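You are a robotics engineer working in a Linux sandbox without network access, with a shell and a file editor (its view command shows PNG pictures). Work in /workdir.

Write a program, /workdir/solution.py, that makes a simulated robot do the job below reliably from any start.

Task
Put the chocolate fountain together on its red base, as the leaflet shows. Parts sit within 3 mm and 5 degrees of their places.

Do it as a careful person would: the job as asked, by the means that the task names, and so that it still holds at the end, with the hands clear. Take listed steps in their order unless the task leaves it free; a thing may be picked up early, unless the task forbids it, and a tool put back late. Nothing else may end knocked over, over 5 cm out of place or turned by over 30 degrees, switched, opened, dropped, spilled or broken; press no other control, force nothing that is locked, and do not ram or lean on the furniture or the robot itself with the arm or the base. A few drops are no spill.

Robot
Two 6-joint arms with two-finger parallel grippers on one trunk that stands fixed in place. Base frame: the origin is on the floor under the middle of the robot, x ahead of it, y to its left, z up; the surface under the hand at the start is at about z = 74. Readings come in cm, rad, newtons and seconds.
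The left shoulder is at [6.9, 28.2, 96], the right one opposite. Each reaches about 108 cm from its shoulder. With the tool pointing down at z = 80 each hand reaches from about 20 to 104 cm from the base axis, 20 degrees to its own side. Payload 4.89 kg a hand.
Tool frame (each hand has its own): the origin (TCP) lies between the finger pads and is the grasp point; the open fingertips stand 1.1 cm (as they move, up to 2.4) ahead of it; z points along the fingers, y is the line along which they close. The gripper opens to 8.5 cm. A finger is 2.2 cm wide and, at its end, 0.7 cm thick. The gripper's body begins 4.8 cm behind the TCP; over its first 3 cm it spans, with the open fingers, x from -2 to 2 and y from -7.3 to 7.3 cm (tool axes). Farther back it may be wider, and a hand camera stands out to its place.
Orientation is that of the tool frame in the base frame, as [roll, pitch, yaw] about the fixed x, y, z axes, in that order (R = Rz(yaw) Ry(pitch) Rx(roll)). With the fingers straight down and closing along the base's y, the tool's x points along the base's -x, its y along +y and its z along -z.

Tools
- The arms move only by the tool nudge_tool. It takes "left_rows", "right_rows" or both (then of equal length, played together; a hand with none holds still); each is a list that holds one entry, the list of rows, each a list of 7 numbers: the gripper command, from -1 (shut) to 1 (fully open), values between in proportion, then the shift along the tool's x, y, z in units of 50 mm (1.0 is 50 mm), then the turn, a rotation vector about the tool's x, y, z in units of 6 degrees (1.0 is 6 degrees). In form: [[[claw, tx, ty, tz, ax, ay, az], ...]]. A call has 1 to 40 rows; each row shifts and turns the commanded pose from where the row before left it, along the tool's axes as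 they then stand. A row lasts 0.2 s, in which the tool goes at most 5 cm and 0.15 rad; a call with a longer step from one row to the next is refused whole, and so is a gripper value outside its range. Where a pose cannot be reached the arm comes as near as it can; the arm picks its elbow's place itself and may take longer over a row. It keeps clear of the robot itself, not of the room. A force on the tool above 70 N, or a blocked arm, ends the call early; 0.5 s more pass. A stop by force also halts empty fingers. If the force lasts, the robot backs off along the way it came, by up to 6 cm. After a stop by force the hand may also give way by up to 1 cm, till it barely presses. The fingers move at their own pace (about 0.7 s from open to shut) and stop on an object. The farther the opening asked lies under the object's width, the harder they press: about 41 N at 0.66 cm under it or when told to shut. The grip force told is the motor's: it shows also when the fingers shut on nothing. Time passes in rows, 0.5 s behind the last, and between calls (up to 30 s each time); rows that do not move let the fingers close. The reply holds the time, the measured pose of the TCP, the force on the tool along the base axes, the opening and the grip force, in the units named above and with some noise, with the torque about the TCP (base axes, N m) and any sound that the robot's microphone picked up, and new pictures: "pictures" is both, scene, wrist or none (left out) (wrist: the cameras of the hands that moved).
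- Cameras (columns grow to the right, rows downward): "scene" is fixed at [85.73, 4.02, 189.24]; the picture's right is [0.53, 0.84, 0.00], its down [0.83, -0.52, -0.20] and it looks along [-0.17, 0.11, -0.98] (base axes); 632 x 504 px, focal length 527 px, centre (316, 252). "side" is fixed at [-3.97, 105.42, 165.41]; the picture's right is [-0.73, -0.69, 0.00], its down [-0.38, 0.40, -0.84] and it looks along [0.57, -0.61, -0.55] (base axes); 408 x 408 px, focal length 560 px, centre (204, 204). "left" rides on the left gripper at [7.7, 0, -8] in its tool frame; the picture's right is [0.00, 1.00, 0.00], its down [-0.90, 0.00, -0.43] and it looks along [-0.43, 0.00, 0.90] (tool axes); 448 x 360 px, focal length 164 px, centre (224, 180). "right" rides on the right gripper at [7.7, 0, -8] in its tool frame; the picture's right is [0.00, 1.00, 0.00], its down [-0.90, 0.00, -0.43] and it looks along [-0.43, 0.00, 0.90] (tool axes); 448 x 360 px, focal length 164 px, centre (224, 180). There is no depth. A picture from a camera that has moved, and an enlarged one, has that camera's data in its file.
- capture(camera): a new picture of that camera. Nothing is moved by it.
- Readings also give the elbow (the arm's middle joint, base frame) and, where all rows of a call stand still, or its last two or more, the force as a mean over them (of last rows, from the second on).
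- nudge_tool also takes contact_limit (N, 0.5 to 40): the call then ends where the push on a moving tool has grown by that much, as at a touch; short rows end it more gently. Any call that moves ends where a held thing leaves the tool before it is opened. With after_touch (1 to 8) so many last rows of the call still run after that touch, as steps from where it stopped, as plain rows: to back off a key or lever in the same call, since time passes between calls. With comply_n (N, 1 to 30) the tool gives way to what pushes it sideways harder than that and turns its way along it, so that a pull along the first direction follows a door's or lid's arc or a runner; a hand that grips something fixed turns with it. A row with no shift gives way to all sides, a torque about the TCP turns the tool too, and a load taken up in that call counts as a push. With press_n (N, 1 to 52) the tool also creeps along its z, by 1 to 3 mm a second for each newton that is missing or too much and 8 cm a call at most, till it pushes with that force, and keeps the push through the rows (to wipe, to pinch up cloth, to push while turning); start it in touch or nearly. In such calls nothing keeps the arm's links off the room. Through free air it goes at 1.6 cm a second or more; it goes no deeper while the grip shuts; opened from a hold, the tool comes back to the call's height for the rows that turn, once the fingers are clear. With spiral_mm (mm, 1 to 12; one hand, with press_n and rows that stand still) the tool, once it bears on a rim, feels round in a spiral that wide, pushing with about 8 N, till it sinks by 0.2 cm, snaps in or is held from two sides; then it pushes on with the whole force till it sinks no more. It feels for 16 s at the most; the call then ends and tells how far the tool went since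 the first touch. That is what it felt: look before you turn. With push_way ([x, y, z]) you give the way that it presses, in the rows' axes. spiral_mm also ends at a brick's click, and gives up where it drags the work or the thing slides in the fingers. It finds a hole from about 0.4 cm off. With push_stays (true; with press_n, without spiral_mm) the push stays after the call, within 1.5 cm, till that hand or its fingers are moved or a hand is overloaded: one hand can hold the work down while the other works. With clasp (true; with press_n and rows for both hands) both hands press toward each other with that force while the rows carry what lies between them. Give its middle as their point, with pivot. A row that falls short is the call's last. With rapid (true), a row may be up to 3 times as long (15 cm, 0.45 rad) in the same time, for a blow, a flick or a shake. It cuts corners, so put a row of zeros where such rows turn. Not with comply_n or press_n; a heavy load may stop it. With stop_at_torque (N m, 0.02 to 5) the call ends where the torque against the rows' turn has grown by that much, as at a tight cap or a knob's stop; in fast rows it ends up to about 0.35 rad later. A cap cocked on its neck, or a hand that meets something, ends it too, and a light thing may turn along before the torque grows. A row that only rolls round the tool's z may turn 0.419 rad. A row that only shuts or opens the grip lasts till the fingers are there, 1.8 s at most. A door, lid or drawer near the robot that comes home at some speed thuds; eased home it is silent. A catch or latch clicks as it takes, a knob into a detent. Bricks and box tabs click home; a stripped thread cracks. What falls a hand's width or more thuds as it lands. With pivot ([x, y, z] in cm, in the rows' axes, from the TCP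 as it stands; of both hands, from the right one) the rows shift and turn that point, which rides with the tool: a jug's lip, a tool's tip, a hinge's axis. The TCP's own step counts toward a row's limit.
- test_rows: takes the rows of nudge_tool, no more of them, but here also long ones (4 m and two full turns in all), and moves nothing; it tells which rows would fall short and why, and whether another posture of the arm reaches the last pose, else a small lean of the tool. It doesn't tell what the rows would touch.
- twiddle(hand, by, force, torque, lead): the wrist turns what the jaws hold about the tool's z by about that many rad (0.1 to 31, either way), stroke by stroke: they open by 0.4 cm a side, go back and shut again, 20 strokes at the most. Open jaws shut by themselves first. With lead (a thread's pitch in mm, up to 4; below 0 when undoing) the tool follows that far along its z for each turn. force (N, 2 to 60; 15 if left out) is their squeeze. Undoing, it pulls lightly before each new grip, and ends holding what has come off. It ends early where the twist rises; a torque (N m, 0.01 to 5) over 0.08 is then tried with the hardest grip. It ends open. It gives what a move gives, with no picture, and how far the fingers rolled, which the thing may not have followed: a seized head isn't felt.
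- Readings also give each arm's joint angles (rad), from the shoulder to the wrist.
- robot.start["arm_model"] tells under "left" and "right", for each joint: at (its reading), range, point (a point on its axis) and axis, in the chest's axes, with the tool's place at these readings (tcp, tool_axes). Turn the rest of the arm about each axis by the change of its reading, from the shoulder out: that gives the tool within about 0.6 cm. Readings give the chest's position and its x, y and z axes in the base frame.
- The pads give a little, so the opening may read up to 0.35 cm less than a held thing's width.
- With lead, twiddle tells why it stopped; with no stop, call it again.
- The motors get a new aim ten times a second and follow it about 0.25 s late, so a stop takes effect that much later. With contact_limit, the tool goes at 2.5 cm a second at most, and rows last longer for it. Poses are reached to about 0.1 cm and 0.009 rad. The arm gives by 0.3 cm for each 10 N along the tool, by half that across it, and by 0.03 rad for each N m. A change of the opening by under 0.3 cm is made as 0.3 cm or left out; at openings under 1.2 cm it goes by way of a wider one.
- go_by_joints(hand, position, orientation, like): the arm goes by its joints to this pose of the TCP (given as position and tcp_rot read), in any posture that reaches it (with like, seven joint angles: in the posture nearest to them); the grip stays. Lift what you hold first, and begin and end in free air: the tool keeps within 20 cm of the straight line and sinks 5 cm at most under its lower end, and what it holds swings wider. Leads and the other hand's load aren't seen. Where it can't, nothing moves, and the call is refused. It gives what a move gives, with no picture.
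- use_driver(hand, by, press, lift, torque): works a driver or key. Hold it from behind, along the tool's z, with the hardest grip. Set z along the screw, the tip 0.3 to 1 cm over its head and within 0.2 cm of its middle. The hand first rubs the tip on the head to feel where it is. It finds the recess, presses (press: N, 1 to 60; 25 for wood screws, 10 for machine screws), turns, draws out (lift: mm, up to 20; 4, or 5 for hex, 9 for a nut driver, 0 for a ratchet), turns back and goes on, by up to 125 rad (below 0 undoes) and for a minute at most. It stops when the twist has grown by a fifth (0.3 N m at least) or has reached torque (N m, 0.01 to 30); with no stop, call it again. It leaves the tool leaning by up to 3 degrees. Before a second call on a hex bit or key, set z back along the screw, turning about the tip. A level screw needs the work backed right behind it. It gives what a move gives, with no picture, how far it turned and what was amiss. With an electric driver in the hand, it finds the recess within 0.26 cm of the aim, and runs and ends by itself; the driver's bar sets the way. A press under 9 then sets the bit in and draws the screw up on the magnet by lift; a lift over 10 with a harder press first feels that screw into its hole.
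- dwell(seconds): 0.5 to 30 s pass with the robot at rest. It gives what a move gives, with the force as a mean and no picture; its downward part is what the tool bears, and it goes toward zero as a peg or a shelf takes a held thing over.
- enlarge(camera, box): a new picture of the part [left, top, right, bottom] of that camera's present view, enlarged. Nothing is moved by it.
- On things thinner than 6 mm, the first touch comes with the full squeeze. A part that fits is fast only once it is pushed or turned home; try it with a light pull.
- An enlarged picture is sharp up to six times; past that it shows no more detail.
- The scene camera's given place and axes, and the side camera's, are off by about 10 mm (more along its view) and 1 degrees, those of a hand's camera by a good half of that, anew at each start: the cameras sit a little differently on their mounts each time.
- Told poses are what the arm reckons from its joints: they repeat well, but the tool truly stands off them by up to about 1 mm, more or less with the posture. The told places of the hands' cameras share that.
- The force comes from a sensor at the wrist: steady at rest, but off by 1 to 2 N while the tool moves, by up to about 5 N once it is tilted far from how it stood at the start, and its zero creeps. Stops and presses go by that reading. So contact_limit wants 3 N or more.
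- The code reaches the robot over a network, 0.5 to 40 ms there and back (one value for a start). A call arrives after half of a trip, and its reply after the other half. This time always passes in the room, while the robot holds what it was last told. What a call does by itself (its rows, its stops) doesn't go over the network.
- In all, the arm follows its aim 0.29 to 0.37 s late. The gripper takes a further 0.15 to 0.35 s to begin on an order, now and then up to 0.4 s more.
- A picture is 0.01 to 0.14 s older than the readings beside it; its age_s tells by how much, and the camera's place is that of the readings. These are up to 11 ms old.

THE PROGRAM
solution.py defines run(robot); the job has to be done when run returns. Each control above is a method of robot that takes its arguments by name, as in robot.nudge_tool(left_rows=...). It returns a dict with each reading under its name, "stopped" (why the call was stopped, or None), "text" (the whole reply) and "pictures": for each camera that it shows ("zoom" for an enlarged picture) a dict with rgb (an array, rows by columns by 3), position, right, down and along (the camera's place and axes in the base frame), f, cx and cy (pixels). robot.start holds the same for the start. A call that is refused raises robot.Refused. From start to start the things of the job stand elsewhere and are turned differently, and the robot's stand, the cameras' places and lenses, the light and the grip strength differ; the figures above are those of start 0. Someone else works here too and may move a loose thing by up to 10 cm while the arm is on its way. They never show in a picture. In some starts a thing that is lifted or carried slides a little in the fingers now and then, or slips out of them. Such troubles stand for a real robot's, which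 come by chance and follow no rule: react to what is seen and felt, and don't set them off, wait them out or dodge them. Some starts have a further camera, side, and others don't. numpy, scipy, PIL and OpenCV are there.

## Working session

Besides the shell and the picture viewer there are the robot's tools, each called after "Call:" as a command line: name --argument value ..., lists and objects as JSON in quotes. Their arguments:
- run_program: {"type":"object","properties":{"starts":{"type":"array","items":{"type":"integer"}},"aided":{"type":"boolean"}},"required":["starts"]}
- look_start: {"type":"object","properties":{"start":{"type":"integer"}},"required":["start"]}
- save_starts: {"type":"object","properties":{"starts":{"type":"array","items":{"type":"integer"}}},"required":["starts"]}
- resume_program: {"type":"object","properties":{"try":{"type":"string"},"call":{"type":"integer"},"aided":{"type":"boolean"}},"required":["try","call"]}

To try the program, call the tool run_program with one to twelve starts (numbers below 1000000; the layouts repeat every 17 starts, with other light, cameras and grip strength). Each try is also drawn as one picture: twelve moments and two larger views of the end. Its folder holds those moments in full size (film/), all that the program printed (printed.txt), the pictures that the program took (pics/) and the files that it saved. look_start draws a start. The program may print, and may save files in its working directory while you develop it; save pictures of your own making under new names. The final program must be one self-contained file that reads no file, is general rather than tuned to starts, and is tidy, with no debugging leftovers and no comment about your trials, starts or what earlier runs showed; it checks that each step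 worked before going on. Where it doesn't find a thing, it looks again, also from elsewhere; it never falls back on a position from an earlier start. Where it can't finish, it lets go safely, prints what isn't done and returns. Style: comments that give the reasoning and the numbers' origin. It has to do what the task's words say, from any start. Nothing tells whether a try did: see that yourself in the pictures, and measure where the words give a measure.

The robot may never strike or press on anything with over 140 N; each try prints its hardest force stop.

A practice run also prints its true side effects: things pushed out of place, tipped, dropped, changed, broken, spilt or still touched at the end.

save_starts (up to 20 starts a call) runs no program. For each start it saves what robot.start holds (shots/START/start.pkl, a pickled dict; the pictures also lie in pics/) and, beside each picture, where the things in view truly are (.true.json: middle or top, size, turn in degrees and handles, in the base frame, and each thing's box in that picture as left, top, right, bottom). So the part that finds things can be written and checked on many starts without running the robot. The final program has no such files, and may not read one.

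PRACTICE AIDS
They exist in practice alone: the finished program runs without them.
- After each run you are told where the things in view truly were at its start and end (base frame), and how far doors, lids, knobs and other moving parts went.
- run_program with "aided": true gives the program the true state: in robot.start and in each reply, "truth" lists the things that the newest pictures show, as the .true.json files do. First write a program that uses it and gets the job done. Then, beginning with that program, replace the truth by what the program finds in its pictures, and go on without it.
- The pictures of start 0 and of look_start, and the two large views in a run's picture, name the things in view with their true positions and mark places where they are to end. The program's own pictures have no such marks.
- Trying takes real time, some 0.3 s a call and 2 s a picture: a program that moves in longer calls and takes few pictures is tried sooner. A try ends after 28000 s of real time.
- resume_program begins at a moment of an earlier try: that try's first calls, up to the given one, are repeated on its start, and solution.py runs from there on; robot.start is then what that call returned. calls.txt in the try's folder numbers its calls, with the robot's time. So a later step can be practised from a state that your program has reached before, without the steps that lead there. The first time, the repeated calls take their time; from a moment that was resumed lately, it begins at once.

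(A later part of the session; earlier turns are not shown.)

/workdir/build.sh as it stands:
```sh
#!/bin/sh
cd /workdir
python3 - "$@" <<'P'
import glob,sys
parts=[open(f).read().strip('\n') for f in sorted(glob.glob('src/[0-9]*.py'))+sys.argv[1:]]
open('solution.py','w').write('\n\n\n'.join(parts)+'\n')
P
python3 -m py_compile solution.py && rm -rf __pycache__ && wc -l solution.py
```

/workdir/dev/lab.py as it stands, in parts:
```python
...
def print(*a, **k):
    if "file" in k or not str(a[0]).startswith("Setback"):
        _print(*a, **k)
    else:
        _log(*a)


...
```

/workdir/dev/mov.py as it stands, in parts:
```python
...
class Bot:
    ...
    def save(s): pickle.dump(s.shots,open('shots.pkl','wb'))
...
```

Call:
run_program --starts '[300,301,302,303,304,305,306,307,308,309,310,311]'

```text
start 300: the program ran to its end; ended at 535 s after 298 calls; force stops 0; side effects: none; picture: runs/023_start300/film.png
truly, at the start (base frame, cm): fountain base middle [70.8, 12.7, 80.5], turned -173.0 degrees; fountain basin middle [68.5, -6.5, 76.6], turned -90.0 degrees; spiral auger middle [59.0, -20.0, 83.4], turned -90.0 degrees; fountain column middle [96.5, -7.5, 76.2], turned 72.0 degrees; large fountain tier middle [72.0, 35.0, 77.2], turned -90.0 degrees; medium fountain tier middle [60.5, 48.5, 77.0], turned -90.0 degrees; small fountain tier middle [55.0, 26.1, 76.8], turned -108.0 degrees; fountain crown middle [75.3, 53.0, 76.7], turned 51.0 degrees; blue fountain board middle [66.5, 15.0, 75.8], turned -90.0 degrees
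truly, at the end (base frame, cm): fountain base middle [70.8, 12.7, 80.5], turned -172.0 degrees; fountain basin middle [70.8, 12.7, 83.6], turned -75.0 degrees; spiral auger middle [70.8, 12.7, 91.6], turned -68.0 degrees; fountain column middle [70.8, 12.7, 91.2], turned -180.0 degrees; large fountain tier middle [70.8, 12.6, 88.2], turned -90.0 degrees; medium fountain tier middle [70.8, 12.7, 92.6], turned -120.0 degrees; small fountain tier middle [70.8, 12.7, 96.7], turned -108.0 degrees; fountain crown middle [70.8, 12.6, 100.6], turned 21.0 degrees
The fountain is put together.

start 301: the program ran to its end; ended at 450 s after 274 calls; force stops 0; side effects: none; picture: runs/023_start301/film.png
truly, at the start (base frame, cm): fountain base middle [84.0, 1.4, 80.5], turned -86.0 degrees; fountain basin middle [73.4, -20.7, 76.6], turned 166.0 degrees; spiral auger middle [69.0, -35.0, 83.4], turned -90.0 degrees; fountain column middle [90.0, -37.3, 83.8], turned -123.0 degrees; large fountain tier middle [82.0, 20.0, 77.2], turned -90.0 degrees; medium fountain tier middle [73.1, 37.5, 77.0], turned -83.0 degrees; small fountain tier middle [60.4, 18.3, 76.7], turned 18.0 degrees; fountain crown middle [88.4, 38.0, 76.7], turned -161.0 degrees; blue fountain board middle [76.5, 0.0, 75.8], turned -90.0 degrees
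truly, at the end (base frame, cm): fountain base middle [84.0, 1.4, 80.5], turned -86.0 degrees; fountain basin middle [84.0, 1.4, 83.6], turned -134.0 degrees; spiral auger middle [84.0, 1.4, 91.6], turned -27.0 degrees; fountain column middle [84.1, 1.5, 91.2], turned -79.0 degrees; large fountain tier middle [84.1, 1.5, 88.2], turned -75.0 degrees; medium fountain tier middle [84.1, 1.4, 92.6], turned -83.0 degrees; small fountain tier middle [84.1, 1.5, 96.7], turned 107.0 degrees; fountain crown middle [84.0, 1.5, 100.6], turned 169.0 degrees
The fountain is put together.

start 302: the program ran to its end; ended at 688 s after 440 calls; force stops 0; side effects: none; picture: runs/023_start302/film.png
truly, at the start (base frame, cm): fountain base middle [72.2, 4.0, 80.5], turned 87.0 degrees; fountain basin middle [78.5, -16.5, 76.6], turned -90.0 degrees; spiral auger middle [69.0, -30.0, 83.4], turned -90.0 degrees; fountain column middle [83.1, -34.6, 83.8], turned 97.0 degrees; large fountain tier middle [82.0, 25.0, 77.2], turned -90.0 degrees; medium fountain tier middle [70.5, 38.5, 77.0], turned -90.0 degrees; small fountain tier middle [65.0, 19.3, 76.8], turned -68.0 degrees; fountain crown middle [80.4, 44.7, 76.7], turned 5.0 degrees; blue fountain board middle [76.5, 5.0, 75.8], turned -90.0 degrees
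truly, at the end (base frame, cm): fountain base middle [72.2, 4.0, 80.5], turned 87.0 degrees; fountain basin middle [72.2, 4.0, 83.6], turned -60.0 degrees; spiral auger middle [72.2, 4.0, 91.6], turned -57.0 degrees; fountain column middle [72.2, 4.0, 91.2], turned 68.0 degrees; large fountain tier middle [72.2, 4.0, 88.2], turned -105.0 degrees; medium fountain tier middle [72.2, 4.0, 92.6], turned -105.0 degrees; small fountain tier middle [72.2, 4.0, 96.7], turned -68.0 degrees; fountain crown middle [72.2, 3.9, 100.6], turned 74.0 degrees
Setback: the crown slipped out of the fingers.
Setback: the crown slipped out of the fingers.
Setback: the crown slipped out of the fingers.
Setback: the crown slipped out of the fingers.
Setback: the crown slipped out of the fingers.
The fountain is put together.

start 303: the program ran to its end; ended at 592 s after 383 calls; force stops 0; side effects: none; picture: runs/023_start303/film.png
truly, at the start (base frame, cm): fountain base middle [69.8, 11.1, 80.5], turned 9.0 degrees; fountain basin middle [70.8, -10.0, 76.6], turned -5.0 degrees; spiral auger middle [59.0, -25.0, 83.4], turned -90.0 degrees; fountain column middle [78.4, -44.8, 76.3], turned 176.0 degrees; large fountain tier middle [72.0, 30.0, 77.2], turned -90.0 degrees; medium fountain tier middle [61.5, 47.0, 77.0], turned -32.0 degrees; small fountain tier middle [53.0, 27.4, 76.8], turned 167.0 degrees; fountain crown middle [77.9, 42.0, 76.7], turned -119.0 degrees; fountain leaflet middle [93.0, 39.0, 87.3], turned -90.0 degrees; blue fountain board middle [66.5, 10.0, 75.8], turned -90.0 degrees
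truly, at the end (base frame, cm): fountain base middle [69.8, 11.1, 80.5], turned 9.0 degrees; fountain basin middle [69.8, 11.1, 83.6], turned 9.0 degrees; spiral auger middle [69.8, 11.1, 91.6], turned -57.0 degrees; fountain column middle [69.9, 11.1, 91.2], turned 45.0 degrees; large fountain tier middle [69.9, 11.1, 88.2], turned -105.0 degrees; medium fountain tier middle [69.9, 11.1, 92.6], turned -96.0 degrees; small fountain tier middle [69.9, 11.2, 96.7], turned -135.0 degrees; fountain crown middle [69.8, 11.1, 100.6], turned -134.0 degrees
Setback: the column slipped out of the fingers.
Setback: the medium tier slipped out of the fingers.
Setback: the small tier slipped out of the fingers.
The fountain is put together.

start 304: the program ran to its end; ended at 520 s after 301 calls; force stops 0; side effects: none; picture: runs/023_start304/film.png
truly, at the start (base frame, cm): fountain base middle [69.9, 12.6, 80.5], turned -116.0 degrees; fountain basin middle [67.9, -10.5, 76.6], turned -91.0 degrees; spiral auger middle [58.1, -23.9, 83.4], turned -91.0 degrees; fountain column middle [95.3, -23.0, 76.2], turned 89.0 degrees; large fountain tier middle [72.0, 30.9, 77.2], turned -91.0 degrees; medium fountain tier middle [60.7, 44.6, 77.0], turned -91.0 degrees; small fountain tier middle [55.1, 30.1, 76.8], turned -178.0 degrees; fountain crown middle [72.6, 46.0, 76.7], turned -56.0 degrees; blue fountain board middle [66.2, 11.0, 75.8], turned -91.0 degrees; fountain leaflet middle [93.6, 38.9, 87.3], turned -89.0 degrees
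truly, at the end (base frame, cm): fountain base middle [69.9, 12.6, 80.5], turned -116.0 degrees; fountain basin middle [69.9, 12.5, 83.6], turned -76.0 degrees; spiral auger middle [70.0, 12.5, 91.6], turned -64.0 degrees; fountain column middle [69.9, 12.5, 91.2], turned 113.0 degrees; large fountain tier middle [69.9, 12.4, 88.2], turned -91.0 degrees; medium fountain tier middle [70.0, 12.5, 92.6], turned -121.0 degrees; small fountain tier middle [69.9, 12.5, 96.7], turned 167.0 degrees; fountain crown middle [69.9, 12.4, 100.6], turned -73.0 degrees
The fountain is put together.

start 305: the program ran to its end; ended at 670 s after 428 calls; force stops 0; side effects: none; picture: runs/023_start305/film.png
truly, at the start (base frame, cm): fountain base middle [76.5, 10.0, 80.5], turned -90.0 degrees; fountain basin middle [78.5, -11.5, 76.6], turned -90.0 degrees; spiral auger middle [69.0, -25.0, 83.4], turned -90.0 degrees; fountain column middle [86.1, -25.8, 83.8], turned -7.0 degrees; large fountain tier middle [82.4, 25.9, 77.2], turned -90.0 degrees; medium fountain tier middle [70.5, 43.5, 77.0], turned -90.0 degrees; small fountain tier middle [57.7, 24.8, 76.4], turned 110.0 degrees; fountain crown middle [81.1, 47.8, 76.7], turned 162.0 degrees; blue fountain board middle [76.5, 10.0, 75.8], turned -90.0 degrees
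truly, at the end (base frame, cm): fountain base middle [76.5, 10.0, 80.5], turned -90.0 degrees; fountain basin middle [76.5, 10.0, 83.6], turned -75.0 degrees; spiral auger middle [76.6, 10.0, 91.6], turned -78.0 degrees; fountain column middle [76.5, 10.0, 91.2], turned 24.0 degrees; large fountain tier middle [76.5, 10.0, 88.2], turned -89.0 degrees; medium fountain tier middle [76.5, 10.0, 92.6], turned -135.0 degrees; small fountain tier middle [76.5, 10.0, 96.7], turned -177.0 degrees; fountain crown middle [76.4, 10.0, 100.6], turned 111.0 degrees
Setback: the auger slipped out of the fingers.
Setback: the large tier slipped out of the fingers.
Setback: the medium tier slipped out of the fingers.
Setback: the crown slipped out of the fingers.
The fountain is put together.

start 306: the program ran to its end; ended at 465 s after 281 calls; force stops 0; side effects: none; picture: runs/023_start306/film.png
truly, at the start (base frame, cm): fountain base middle [71.5, 10.0, 80.5], turned -90.0 degrees; fountain basin middle [73.5, -11.5, 76.6], turned -90.0 degrees; spiral auger middle [64.0, -25.0, 83.4], turned -90.0 degrees; fountain column middle [79.5, -28.5, 83.8], turned 165.0 degrees; large fountain tier middle [77.0, 30.0, 77.2], turned -90.0 degrees; medium fountain tier middle [65.5, 43.5, 77.0], turned -90.0 degrees; small fountain tier middle [56.0, 26.4, 76.8], turned -171.0 degrees; fountain crown middle [78.5, 51.7, 76.7], turned -131.0 degrees; blue fountain board middle [71.5, 10.0, 75.8], turned -90.0 degrees
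truly, at the end (base frame, cm): fountain base middle [71.5, 10.0, 80.5], turned -90.0 degrees; fountain basin middle [71.5, 10.0, 83.6], turned 120.0 degrees; spiral auger middle [71.5, 10.0, 91.6], turned -126.0 degrees; fountain column middle [71.5, 10.1, 91.2], turned -180.0 degrees; large fountain tier middle [71.6, 10.1, 88.2], turned -105.0 degrees; medium fountain tier middle [71.5, 10.1, 92.6], turned -105.0 degrees; small fountain tier middle [71.6, 10.1, 96.7], turned -110.0 degrees; fountain crown middle [71.5, 10.1, 100.6], turned -146.0 degrees
The fountain is put together.

start 307: the program ran to its end; ended at 585 s after 380 calls; force stops 0; side effects: none; picture: runs/023_start307/film.png
truly, at the start (base frame, cm): fountain base middle [64.6, 12.7, 80.5], turned 87.0 degrees; fountain basin middle [61.1, -8.5, 76.6], turned 180.0 degrees; spiral auger middle [56.8, -25.1, 83.4], turned -91.0 degrees; fountain column middle [77.0, -11.9, 83.8], turned -155.0 degrees; large fountain tier middle [70.8, 29.6, 77.2], turned -91.0 degrees; medium fountain tier middle [60.7, 48.2, 77.0], turned -117.0 degrees; small fountain tier middle [48.7, 30.7, 76.6], turned 110.0 degrees; fountain crown middle [76.3, 53.0, 76.3], turned 78.0 degrees; blue fountain board middle [64.9, 9.7, 75.8], turned -91.0 degrees
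truly, at the end (base frame, cm): fountain base middle [64.6, 12.7, 80.5], turned 87.0 degrees; fountain basin middle [64.6, 12.7, 83.6], turned -165.0 degrees; spiral auger middle [64.6, 12.7, 91.6], turned -60.0 degrees; fountain column middle [64.6, 12.7, 91.2], turned -136.0 degrees; large fountain tier middle [64.6, 12.7, 88.2], turned -111.0 degrees; medium fountain tier middle [64.6, 12.7, 92.6], turned -147.0 degrees; small fountain tier middle [64.6, 12.7, 96.7], turned 155.0 degrees; fountain crown middle [64.6, 12.7, 100.6], turned 32.0 degrees
Setback: the left hand does not see the basin.
Setback: the basin slipped out of the fingers.
Setback: the large tier slipped out of the fingers.
The fountain is put together.

start 308: the program ran to its end; ended at 484 s after 294 calls; force stops 0; side effects: none; picture: runs/023_start308/film.png
truly, at the start (base frame, cm): fountain base middle [68.5, 3.3, 80.5], turned -178.0 degrees; fountain basin middle [63.5, -16.5, 76.6], turned -90.0 degrees; spiral auger middle [54.0, -30.0, 83.4], turned -90.0 degrees; fountain column middle [59.6, -51.1, 76.3], turned 5.0 degrees; large fountain tier middle [65.6, 22.8, 77.2], turned -175.0 degrees; medium fountain tier middle [55.5, 45.7, 77.0], turned -118.0 degrees; small fountain tier middle [49.9, 25.8, 76.8], turned 89.0 degrees; fountain crown middle [72.7, 45.9, 76.7], turned 62.0 degrees; fountain leaflet middle [89.4, 36.1, 87.3], turned -90.0 degrees; blue fountain board middle [61.5, 5.0, 75.8], turned -90.0 degrees
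truly, at the end (base frame, cm): fountain base middle [68.5, 3.3, 80.5], turned -178.0 degrees; fountain basin middle [68.5, 3.4, 83.6], turned -165.0 degrees; spiral auger middle [68.5, 3.3, 91.6], turned -63.0 degrees; fountain column middle [68.6, 3.4, 91.2], turned 129.0 degrees; large fountain tier middle [68.6, 3.4, 88.2], turned -160.0 degrees; medium fountain tier middle [68.5, 3.4, 92.6], turned -149.0 degrees; small fountain tier middle [68.6, 3.4, 96.7], turned 89.0 degrees; fountain crown middle [68.5, 3.3, 100.6], turned 32.0 degrees
The fountain is put together.

start 309: the program ran to its end; ended at 481 s after 285 calls; force stops 0; side effects: none; picture: runs/023_start309/film.png
truly, at the start (base frame, cm): fountain base middle [66.6, 16.4, 80.5], turned 38.0 degrees; fountain basin middle [68.0, -6.2, 76.6], turned -91.0 degrees; spiral auger middle [58.3, -19.6, 83.4], turned -91.0 degrees; fountain column middle [88.7, -39.0, 76.3], turned 23.0 degrees; large fountain tier middle [71.9, 35.3, 77.2], turned -91.0 degrees; medium fountain tier middle [60.6, 48.9, 77.0], turned -91.0 degrees; small fountain tier middle [59.0, 37.1, 76.8], turned -176.0 degrees; fountain crown middle [77.8, 59.7, 75.7], turned -48.0 degrees
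truly, at the end (base frame, cm): fountain base middle [66.6, 16.4, 80.5], turned 38.0 degrees; fountain basin middle [66.6, 16.4, 83.6], turned -76.0 degrees; spiral auger middle [66.6, 16.4, 91.6], turned -68.0 degrees; fountain column middle [66.6, 16.4, 91.2], turned 116.0 degrees; large fountain tier middle [66.6, 16.4, 88.2], turned -105.0 degrees; medium fountain tier middle [66.6, 16.4, 92.6], turned -121.0 degrees; small fountain tier middle [66.6, 16.4, 96.7], turned -176.0 degrees; fountain crown middle [66.5, 16.4, 100.6], turned -77.0 degrees
The fountain is put together.

start 310: the program ran to its end; ended at 464 s after 278 calls; force stops 0; side effects: none; picture: runs/023_start310/film.png
truly, at the start (base frame, cm): fountain base middle [73.0, 9.6, 80.5], turned 74.0 degrees; fountain basin middle [73.7, -12.8, 76.6], turned -90.0 degrees; spiral auger middle [64.2, -26.3, 83.4], turned -90.0 degrees; fountain column middle [74.6, -28.4, 83.8], turned 28.0 degrees; large fountain tier middle [77.1, 28.7, 77.2], turned -90.0 degrees; medium fountain tier middle [66.6, 51.2, 77.0], turned -62.0 degrees; small fountain tier middle [54.9, 22.8, 76.6], turned -27.0 degrees; fountain crown middle [82.1, 43.3, 76.7], turned 83.0 degrees; blue fountain board middle [71.6, 8.7, 75.8], turned -90.0 degrees
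truly, at the end (base frame, cm): fountain base middle [73.0, 9.6, 80.5], turned 74.0 degrees; fountain basin middle [73.1, 9.6, 83.6], turned 135.0 degrees; spiral auger middle [73.0, 9.6, 91.6], turned -134.0 degrees; fountain column middle [73.1, 9.7, 91.2], turned 43.0 degrees; large fountain tier middle [73.1, 9.6, 88.2], turned -105.0 degrees; medium fountain tier middle [73.1, 9.7, 92.6], turned -92.0 degrees; small fountain tier middle [73.1, 9.7, 96.7], turned 34.0 degrees; fountain crown middle [73.1, 9.7, 100.6], turned 73.0 degrees
The fountain is put together.

start 311: the program ran to its end; ended at 507 s after 305 calls; force stops 0; side effects: none; picture: runs/023_start311/film.png
truly, at the start (base frame, cm): fountain base middle [66.5, 10.0, 80.5], turned -90.0 degrees; fountain basin middle [64.0, -9.7, 76.6], turned 80.0 degrees; spiral auger middle [59.0, -25.0, 83.4], turned -90.0 degrees; fountain column middle [95.9, -26.1, 76.2], turned -95.0 degrees; large fountain tier middle [72.0, 30.0, 77.2], turned -90.0 degrees; medium fountain tier middle [63.5, 48.0, 77.0], turned 83.0 degrees; small fountain tier middle [50.2, 21.8, 76.6], turned -147.0 degrees; fountain crown middle [77.6, 53.7, 76.3], turned 104.0 degrees; fountain leaflet middle [93.0, 39.0, 87.3], turned -90.0 degrees; blue fountain board middle [66.5, 10.0, 75.8], turned -90.0 degrees
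truly, at the end (base frame, cm): fountain base middle [66.5, 10.0, 80.5], turned -90.0 degrees; fountain basin middle [66.5, 10.0, 83.6], turned 49.0 degrees; spiral auger middle [66.5, 10.1, 91.6], turned -56.0 degrees; fountain column middle [66.5, 10.1, 91.2], turned 0.0 degrees; large fountain tier middle [66.5, 10.1, 88.2], turned -105.0 degrees; medium fountain tier middle [66.5, 10.0, 92.6], turned 53.0 degrees; small fountain tier middle [66.6, 10.1, 96.7], turned -118.0 degrees; fountain crown middle [66.5, 10.1, 100.6], turned 58.0 degrees
The fountain is put together.
```

```bash
cd /workdir && md5sum solution.py dev/clean_a.py && ls runs/023_start302 runs/023_start302/film && wc -l runs/023_start302/calls.txt && grep -n -i -E "left the tool|slip|thud|stopp" runs/023_start302/calls.txt | cut -c1-260 | head -30; head -5 runs/023_start302/calls.txt | cut -c1-300
```

```text
e1f6f2a2ae5dca9f872662cd0b21c479  solution.py
e1f6f2a2ae5dca9f872662cd0b21c479  dev/clean_a.py
runs/023_start302:
calls.txt
film
film.png
pics
printed.txt
solution.py

runs/023_start302/film:
00_0s.png
01_34s.png
02_58s.png
03_92s.png
04_145s.png
05_189s.png
06_277s.png
07_352s.png
08_471s.png
09_591s.png
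10_630s.png
11_688s.png
440 runs/023_start302/calls.txt
1 3.8 s nudge_tool
2 7.7 s nudge_tool
3 7.7 s capture
4 8.5 s enlarge
5 8.6 s enlarge
```

View /workdir/runs/023_start302/film.png

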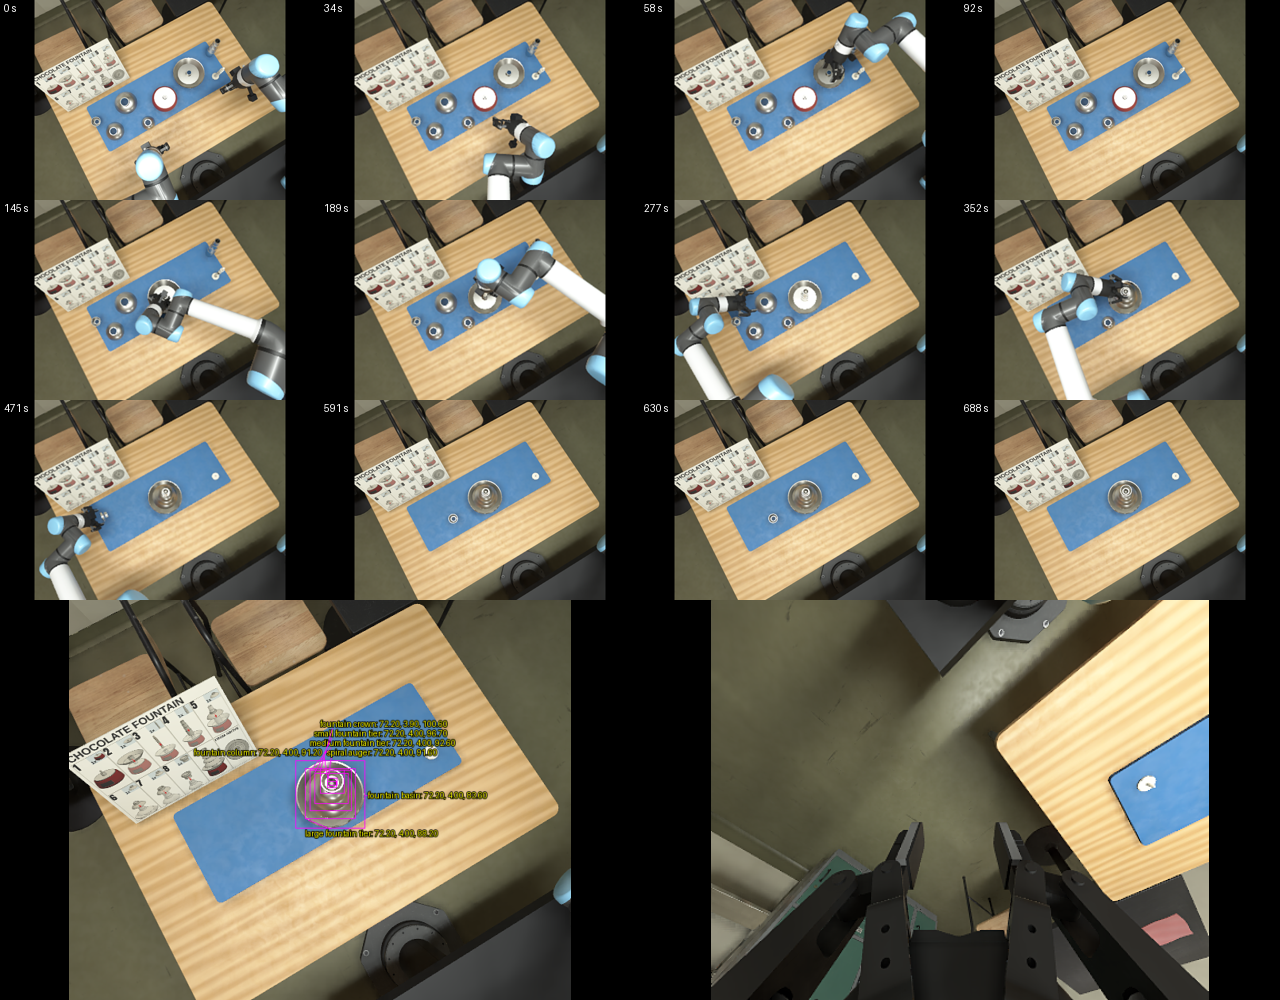

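View /workdir/runs/023_start307/film.png

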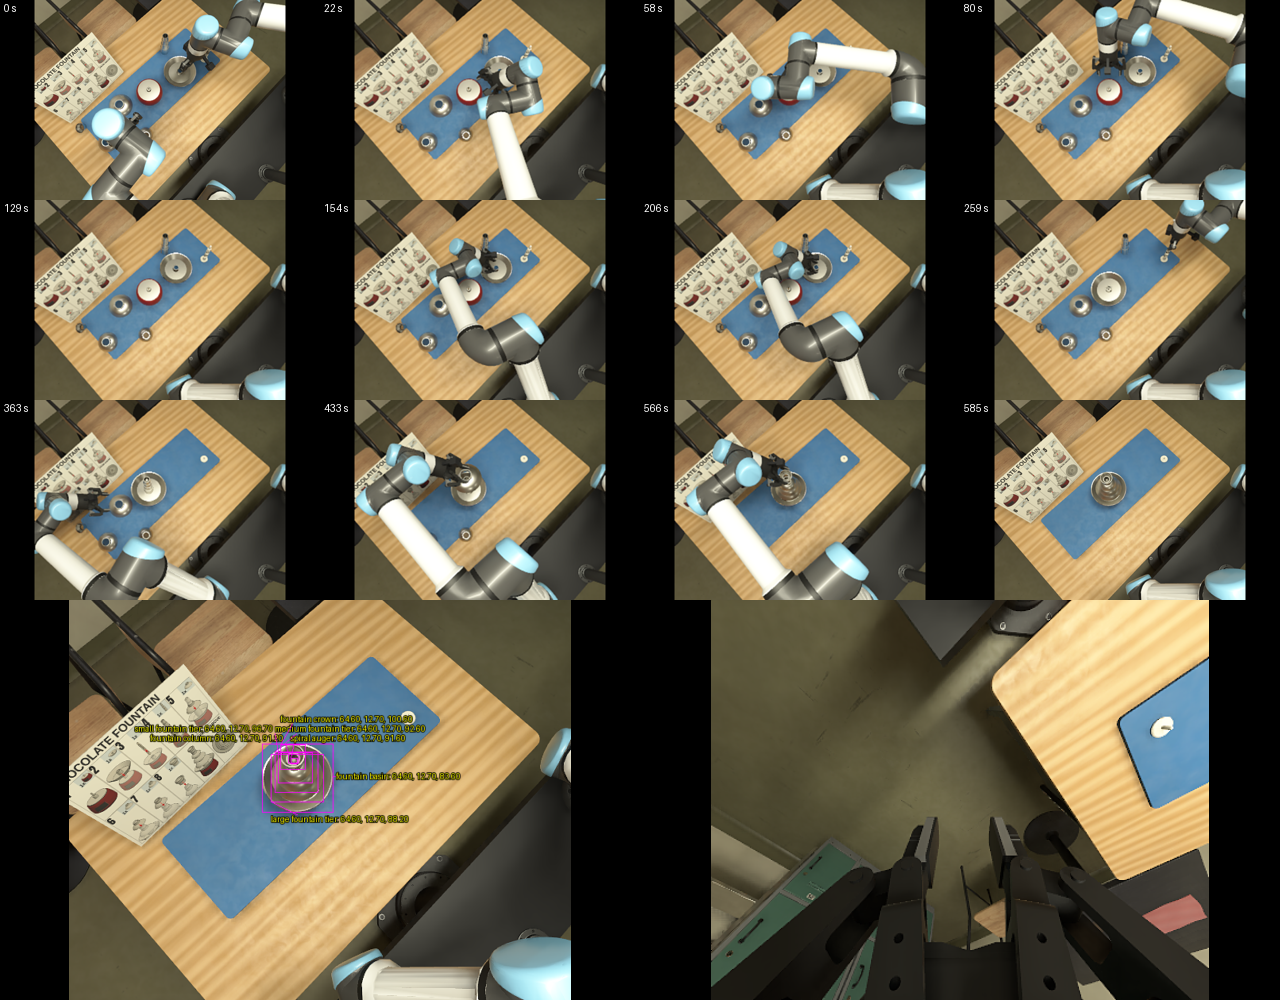

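```bash
cd /workdir && sed -n 270,440p runs/023_start302/calls.txt | awk '{printf "%s:%s:%s ", $1,$2,substr($4,1,3)} END{print ""}'; ls runs/023_start302/pics | wc -l; ls runs/023_start302/pics | grep png | tail -110 | tr '\n' ' '; cat runs/023_start302/pics/$(ls runs/023_start302/pics | grep json | tail -1)
```

```text
270:447.8:enl 271:448.7:enl 272:449.5:enl 273:450.3:enl 274:450.9:enl 275:451.3:enl 276:452.0:enl 277:452.4:enl 278:453.0:enl 279:453.5:enl 280:454.2:enl 281:461.5:nud 282:463.6:nud 283:464.5:nud 284:464.5:enl 285:465.4:enl 286:466.4:enl 287:469.1:nud 288:469.2:enl 289:471.5:nud 290:473.8:nud 291:475.7:nud 292:478.0:nud 293:478.1:enl 294:483.7:nud 295:485.6:nud 296:487.3:nud 297:489.2:nud 298:495.8:nud 299:495.8:cap 300:495.9:enl 301:496.1:enl 302:497.1:enl 303:498.1:enl 304:498.8:enl 305:499.7:enl 306:500.4:enl 307:500.9:enl 308:501.3:enl 309:502.1:enl 310:502.7:enl 311:503.2:enl 312:503.9:enl 313:504.5:enl 314:517.9:nud 315:520.0:nud 316:520.9:nud 317:520.9:enl 318:521.7:enl 319:522.3:enl 320:524.6:nud 321:524.6:enl 322:526.6:nud 323:528.9:nud 324:531.1:nud 325:533.4:nud 326:533.5:enl 327:541.7:nud 328:543.6:nud 329:545.3:nud 330:547.2:nud 331:552.3:nud 332:552.3:cap 333:552.4:enl 334:552.5:enl 335:553.8:enl 336:554.5:enl 337:555.2:enl 338:556.0:enl 339:556.5:enl 340:556.7:enl 341:557.2:enl 342:557.7:enl 343:558.4:enl 344:559.0:enl 345:559.5:enl 346:565.6:nud 347:567.7:nud 348:568.6:nud 349:568.6:enl 350:569.4:enl 351:570.3:enl 352:572.6:nud 353:572.6:enl 354:574.7:nud 355:577.0:nud 356:579.1:nud 357:580.4:nud 358:582.3:nud 359:584.0:nud 360:585.9:nud 361:590.8:nud 362:590.8:cap 363:590.9:enl 364:591.1:enl 365:592.1:enl 366:592.7:enl 367:593.3:enl 368:593.9:enl 369:594.7:enl 370:595.0:enl 371:595.6:enl 372:596.4:enl 373:596.9:enl 374:597.5:enl 375:598.0:enl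 376:604.6:nud 377:606.7:nud 378:607.6:nud 379:607.6:enl 380:608.2:enl 381:609.0:enl 382:611.5:nud 383:611.6:enl 384:613.6:nud 385:615.9:nud 386:617.8:nud 387:619.3:nud 388:621.2:nud 389:622.9:nud 390:624.8:nud 391:630.1:nud 392:630.1:cap 393:630.2:enl 394:630.4:enl 395:631.5:enl 396:632.1:enl 397:632.9:enl 398:633.5:enl 399:634.1:enl 400:634.6:enl 401:634.9:enl 402:635.5:enl 403:636.1:enl 404:636.6:enl 405:637.1:enl 406:637.7:enl 407:644.5:nud 408:646.6:nud 409:647.5:nud 410:647.5:enl 411:648.1:enl 412:648.7:enl 413:651.0:nud 414:651.0:enl 415:652.9:nud 416:655.2:nud 417:657.3:nud 418:659.6:nud 419:659.7:enl 420:664.6:nud 421:664.6:enl 422:665.4:enl 423:666.0:enl 424:667.7:nud 425:669.2:nud 426:669.2:enl 427:669.8:enl 428:671.5:nud 429:673.0:nud 430:674.3:nud 431:676.0:nud 432:677.5:nud 433:679.2:nud 434:681.1:nud 435:681.2:enl 436:687.2:nud 437:687.2:cap 438:687.3:enl 439:687.5:enl 440:688.5:enl 
472
285_zoom.png 290_zoom.png 292_zoom.png 297_zoom.png 304_scene.png 305_zoom.png 306_zoom.png 307_zoom.png 308_zoom.png 309_zoom.png 310_zoom.png 311_zoom.png 312_zoom.png 313_zoom.png 314_zoom.png 315_zoom.png 316_zoom.png 317_zoom.png 318_zoom.png 322_zoom.png 323_zoom.png 324_zoom.png 326_zoom.png 332_zoom.png 338_scene.png 339_zoom.png 340_zoom.png 341_zoom.png 342_zoom.png 343_zoom.png 344_zoom.png 345_zoom.png 346_zoom.png 347_zoom.png 348_zoom.png 349_zoom.png 350_zoom.png 351_zoom.png 352_zoom.png 356_zoom.png 357_zoom.png 358_zoom.png 361_zoom.png 366_zoom.png 373_scene.png 374_zoom.png 375_zoom.png 376_zoom.png 377_zoom.png 378_zoom.png 379_zoom.png 380_zoom.png 381_zoom.png 382_zoom.png 383_zoom.png 384_zoom.png 385_zoom.png 386_zoom.png 390_zoom.png 391_zoom.png 392_zoom.png 394_zoom.png 404_scene.png 405_zoom.png 406_zoom.png 407_zoom.png 408_zoom.png 409_zoom.png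 410_zoom.png 411_zoom.png 412_zoom.png 413_zoom.png 414_zoom.png 415_zoom.png 416_zoom.png 417_zoom.png 421_zoom.png 422_zoom.png 423_zoom.png 425_zoom.png 435_scene.png 436_zoom.png 437_zoom.png 438_zoom.png 439_zoom.png 440_zoom.png 441_zoom.png 442_zoom.png 443_zoom.png 444_zoom.png 445_zoom.png 446_zoom.png 447_zoom.png 448_zoom.png 449_zoom.png 453_zoom.png 454_zoom.png 455_zoom.png 457_zoom.png 462_zoom.png 465_zoom.png 466_zoom.png 467_zoom.png 470_zoom.png 471_zoom.png 479_zoom.png 481_scene.png 482_zoom.png 483_zoom.png 484_zoom.png {"position": [56.78, 14.58, 192.33], "right": [-0.4971, -0.8677, 0.0], "down": [-0.8583, 0.4917, -0.1468], "along": [0.1274, -0.073, -0.9892], "f": 2966.4, "cx": 229.0, "cy": 396.0, "age_s": 0.086}
```

```bash
cd /workdir && cat dev/debug.py | head -120; cat dev/resume.py | head -60
```

```text
import time as _time, pickle as _pickle, traceback as _tb
np.set_printoptions(precision=2, suppress=True, linewidth=200)
_log_file = open("log.txt", "w")
_state = {"t": 0.0, "n": 0, "truth": {}, "calls": 0, "job": None}
_NAMES = {'fountain base': 'base', 'fountain basin': 'basin', 'spiral auger': 'auger', 'fountain column': 'column', 'large fountain tier': 'large tier', 'medium fountain tier': 'medium tier', 'small fountain tier': 'small tier', 'fountain crown': 'crown'}


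def _log(*a):
    print(f"[{_state['t']:6.1f} c{_state['calls']}]", *a, file=_log_file, flush=True)


class _Spy:
    def __init__(self, robot):
        self._r = robot
        self.start, self.Refused = robot.start, robot.Refused

    def __getattr__(self, name):
        f = getattr(self._r, name)

        def call(**kw):
            r = f(**kw)
            _state["calls"] += 1
            _state["t"] = r.get("t", _state["t"])
            _state["last"] = r
            if r.get("truth"):
                tr = r["truth"]
                tr = tr["things"] if isinstance(tr, dict) else tr
                _state["truth"] = {_NAMES.get(t["name"]): t for t in tr}
            if r.get("stopped"):
                _log("   STOPPED", r["stopped"])
            for line in r.get("text", "").splitlines():
                if "sound" in line.lower() or "heard" in line.lower():
                    _log("   SOUND", line[:200])
            return r
        return call


def _draw(pic, shape, pose, others):
    im = pic.rgb.copy()
    u, n = pic.trace(*pic.edges(shape, pose, others, 7.0))
    if len(u):
        w, wo = pic.nearest_edges(u, n, 2)
        for p, ok in zip(u, (wo > .3) & (np.abs(w) < 1.25)):
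            cv2.circle(im, tuple((p * 16).astype(int).tolist()), 14, (0, 255, 0) if ok else (255, 0, 255), -1, cv2.LINE_AA, 4)
    return im, len(u)


_pin_down = pin_down


def pin_down(picture, shape, expected, spread, others=()):
    pose, support = _pin_down(picture, shape, expected, spread, others)
    _state["n"] += 1
    name = next((t.name for t in _state["job"].things.values() if t.shape is shape), "other")
    im, count = _draw(picture, shape, pose, others)
    cv2.imwrite(f"m{_state['n']:03d}.jpg", im[..., ::-1])
    mid = pose.out(shape.middle)
    tr = _state["truth"].get(name)
    extra = f" ERR {mid - tr['centre']} tilt {tr['tilt']}" if tr else ""
    _log(f"  m{_state['n']:03d} {picture.camera.name} {name} s={support:.2f} n={count} sp={spread[0]} mid={mid} d={mid - expected.out(shape.middle)} ax={100 * pose.z}{extra}")
    names = {id(t.shape): t.name for t in _state["job"].things.values()}
    _pickle.dump(dict(name=name, cam=picture.camera.name, call=_state["calls"], told=(picture.told.p, picture.told.R), mount=(picture.camera.mount.p, picture.camera.mount.R),
                      f=picture.f, centre=picture.centre, png=cv2.imencode(".png", picture.rgb)[1], expected=(expected.p, expected.R), pose=(pose.p, pose.R), spread=spread, support=support,
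                      others=[(names.get(id(s)), p.p, p.R) for s, p in others], covers=[(p.out(b.centres), b.radii) for b, p in picture.covers], truth=tr), _meas_file)
    _meas_file.flush()
    return pose, support


_meas_file = open("meas.pkl", "wb")
_follow = Hand.follow


def _follow_logged(self, poses, **options):
    want = poses[-1]
    r = _follow(self, poses, **options)
    _log(f"   {self.name} {len(poses)} rows {options or ''} at {self.pose.p} off {10 * (self.pose.p - want.p)}mm rot {1000 * turn_vector(self.pose.R @ want.R.T)} F {self.force} open {self.opening:.2f} {(r or '')[:25]}", f"miss {10 * _state['job'].to_seat(self.load)}" if self.load else "")
    return r


Hand.follow = _follow_logged


def _trace(cls, name):
    f = getattr(cls, name)

    def traced(self, *a, **k):
        _state["job"] = self
        _log(name.upper(), *[getattr(x, "name", x if isinstance(x, (int, float)) else "") for x in a])
        t = _time.process_time()
        try:
            r = f(self, *a, **k)
        except Mishap as e:
            _log("MISHAP in", name, e)
            raise
        if name == "plan":
            _log("  plan:", r[0].name, round(np.degrees(np.arctan2(r[1].tool.z[0], -r[1].tool.z[2]))), r[1].width, r[2] and (r[2].p, r[2].z), f"cpu {_time.process_time() - t:.1f}")
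        return r
    setattr(cls, name, traced)


for _n in ("begin", "survey", "calibrate", "plan", "fetch", "seat", "line_up", "slide_on", "find_stack", "look_for", "put_down", "recover", "check_neighbours", "park"):
    if hasattr(Job, _n):
        _trace(Job, _n)
_adjust = adjust


def adjust(sightings, base):
    r = _adjust(sightings, base)
    _log("misfits", r)
    for c in {s.camera for s in sightings}:
        _log("mount", c.name, c.mount.p, 1000 * turn_vector(c.mount.R))
    for t in {s.thing for s in sightings}:
        _log("mark", t.name, t.middle, 100 * t.pose.z)
    return r


_run = run


def run(robot):
# python3 dev/resume.py RUN CALL [extra dev files] : builds a solution.py that goes on from the state saved at that call
import sys,pickle,base64,zlib,subprocess
run,call=sys.argv[1],int(sys.argv[2]);f=open(f'/workdir/runs/{run}/states.pkl','rb');S=[]
while True:
    try:S.append(pickle.load(f))
    except EOFError:break
print([(s['call'],s['at'][0]) for s in S])
s=[s for s in S if s['call']==call][0];start=pickle.load(open(f'/workdir/runs/{run}/start.pkl','rb'))
blob=base64.b64encode(zlib.compress(pickle.dumps((s,start)))).decode()
open('/workdir/dev/_resume.py','w').write(f'''
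import base64, zlib
_saved, _start = _pickle.loads(zlib.decompress(base64.b64decode("{blob}")))
for _p in _start["pictures"].values():
    _p["rgb"] = np.zeros(_p["rgb"], np.uint8)
_init0 = Job.__init__


def _resumed(self, robot):
    robot.start = _start
    _init0(self, robot)
    P = lambda p: p and Pose(*p)
    s = _saved
    _state.update(job=self, calls=s["call"], t=s["t"])
    self.board, self.setbacks, self.looks = P(s["board"]), s["setbacks"], s["looks"]
    for n, t in self.things.items():
        t.pose, t.seated, t.fell = P(s["things"][n][0]), *s["things"][n][1:]
    for c in [self.scene] + [h.camera for h in self.hands]:
        c.mount = P(s["mounts"][c.name])
    for h, d in zip(self.hands, s["hands"]):
        h.pose, h.aim, h.held, h.load = P(d["pose"]), P(d["aim"]), P(d["held"]), self.things.get(d["load"])
        h.__dict__.update(d["plain"])
    if s["at"] == "recover":
        self.recover()


Job.__init__ = _resumed
''')
subprocess.run(['/workdir/build.sh','dev/debug.py',*sys.argv[3:],'dev/_resume.py'])
```

```bash
cd /workdir && python3 - <<'P'
from PIL import Image, ImageDraw
d='runs/023_start302/pics/'
import os
names=['257','262','290','292','297','322','326','332','356','361','366','390','394','421','425','453','457','462','479']
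have=sorted(f for f in os.listdir(d) if f.endswith('png'))
print([f for f in have if '245'<f[:3]<'292'])
ims=[]
for n in ['252','255','260','290','292','297','322','326','332','356','361','366','390','394','421','425','453','457','462','479']:
    c=[f for f in have if f.startswith(n)]
    if c:
        im=Image.open(d+c[0]).convert('RGB'); im.thumbnail((320,257)); ImageDraw.Draw(im).text((4,4),c[0],fill=(255,255,0)); ims.append(im)
W=5
S=Image.new('RGB',(W*320,((len(ims)+W-1)//W)*257))
for i,im in enumerate(ims): S.paste(im,((i%W)*320,(i//W)*257))
S.save('/tmp/crown302.png')
P
```

```text
['247_zoom.png', '248_zoom.png', '256_zoom.png', '261_zoom.png', '263_zoom.png', '268_zoom.png', '271_zoom.png', '272_zoom.png', '273_zoom.png', '276_zoom.png', '277_zoom.png', '285_zoom.png', '290_zoom.png']
```

View /tmp/crown302.png

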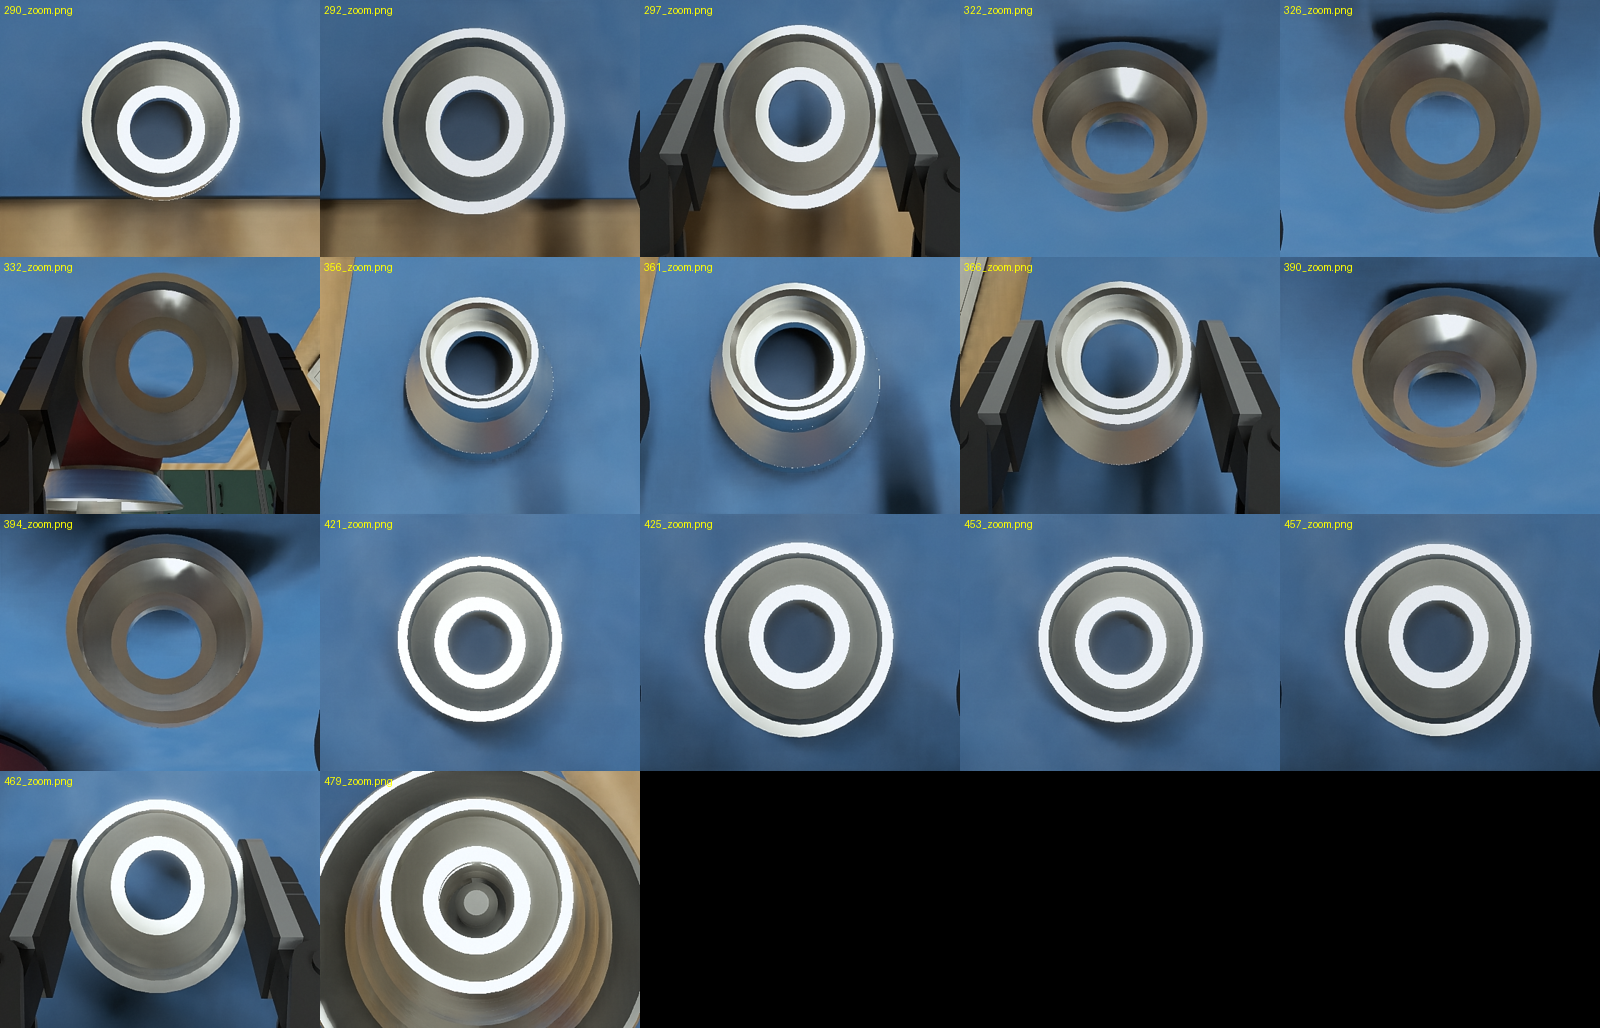

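```bash
cd /workdir && sed -n 55,110p runs/023_start307/calls.txt | awk '{printf "%s:%s:%s ", $1,$2,substr($4,1,3)} END{print ""}'; ls runs/023_start307/pics | grep scene.png | tr '\n' ' '; python3 - <<'P'
from PIL import Image, ImageDraw
import os,glob
d='runs/023_start307/'
fs=[d+'film/03_80s.png',d+'film/04_129s.png']+sorted(glob.glob(d+'pics/*scene.png'))[1:5]
S=Image.new('RGB',(3*632,2*504))
for i,f in enumerate(fs):
    im=Image.open(f).convert('RGB'); im.thumbnail((632,504)); ImageDraw.Draw(im).text((4,4),f,fill=(255,255,0)); S.paste(im,((i%3)*632,(i//3)*504))
S.save('/tmp/basin307.png')
P
```

```text
55:80.0:nud 56:80.0:enl 57:80.8:enl 58:81.5:enl 59:91.6:nud 60:91.6:cap 61:91.6:enl 62:91.8:enl 63:92.7:enl 64:93.8:enl 65:94.4:enl 66:94.4:enl 67:94.4:enl 68:94.5:enl 69:94.5:enl 70:95.6:enl 71:96.7:enl 72:98.5:enl 73:100.4:enl 74:101.3:enl 75:110.7:nud 76:110.8:enl 77:111.7:enl 78:114.7:nud 79:115.9:nud 80:116.0:enl 81:118.9:nud 82:120.5:nud 83:120.5:enl 84:121.5:enl 85:128.6:nud 86:128.7:cap 87:128.7:enl 88:128.8:enl 89:129.8:enl 90:131.5:enl 91:132.3:enl 92:133.1:enl 93:133.6:enl 94:134.4:enl 95:135.2:enl 96:137.4:enl 97:137.7:enl 98:146.1:nud 99:146.2:enl 100:147.0:enl 101:147.8:enl 102:150.7:nud 103:151.4:nud 104:151.5:enl 105:154.1:nud 106:154.1:enl 107:156.0:nud 108:158.2:nud 109:160.1:nud 110:161.7:nud 
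000_scene.png 004_scene.png 074_scene.png 104_scene.png 138_scene.png 279_scene.png 421_scene.png 
```

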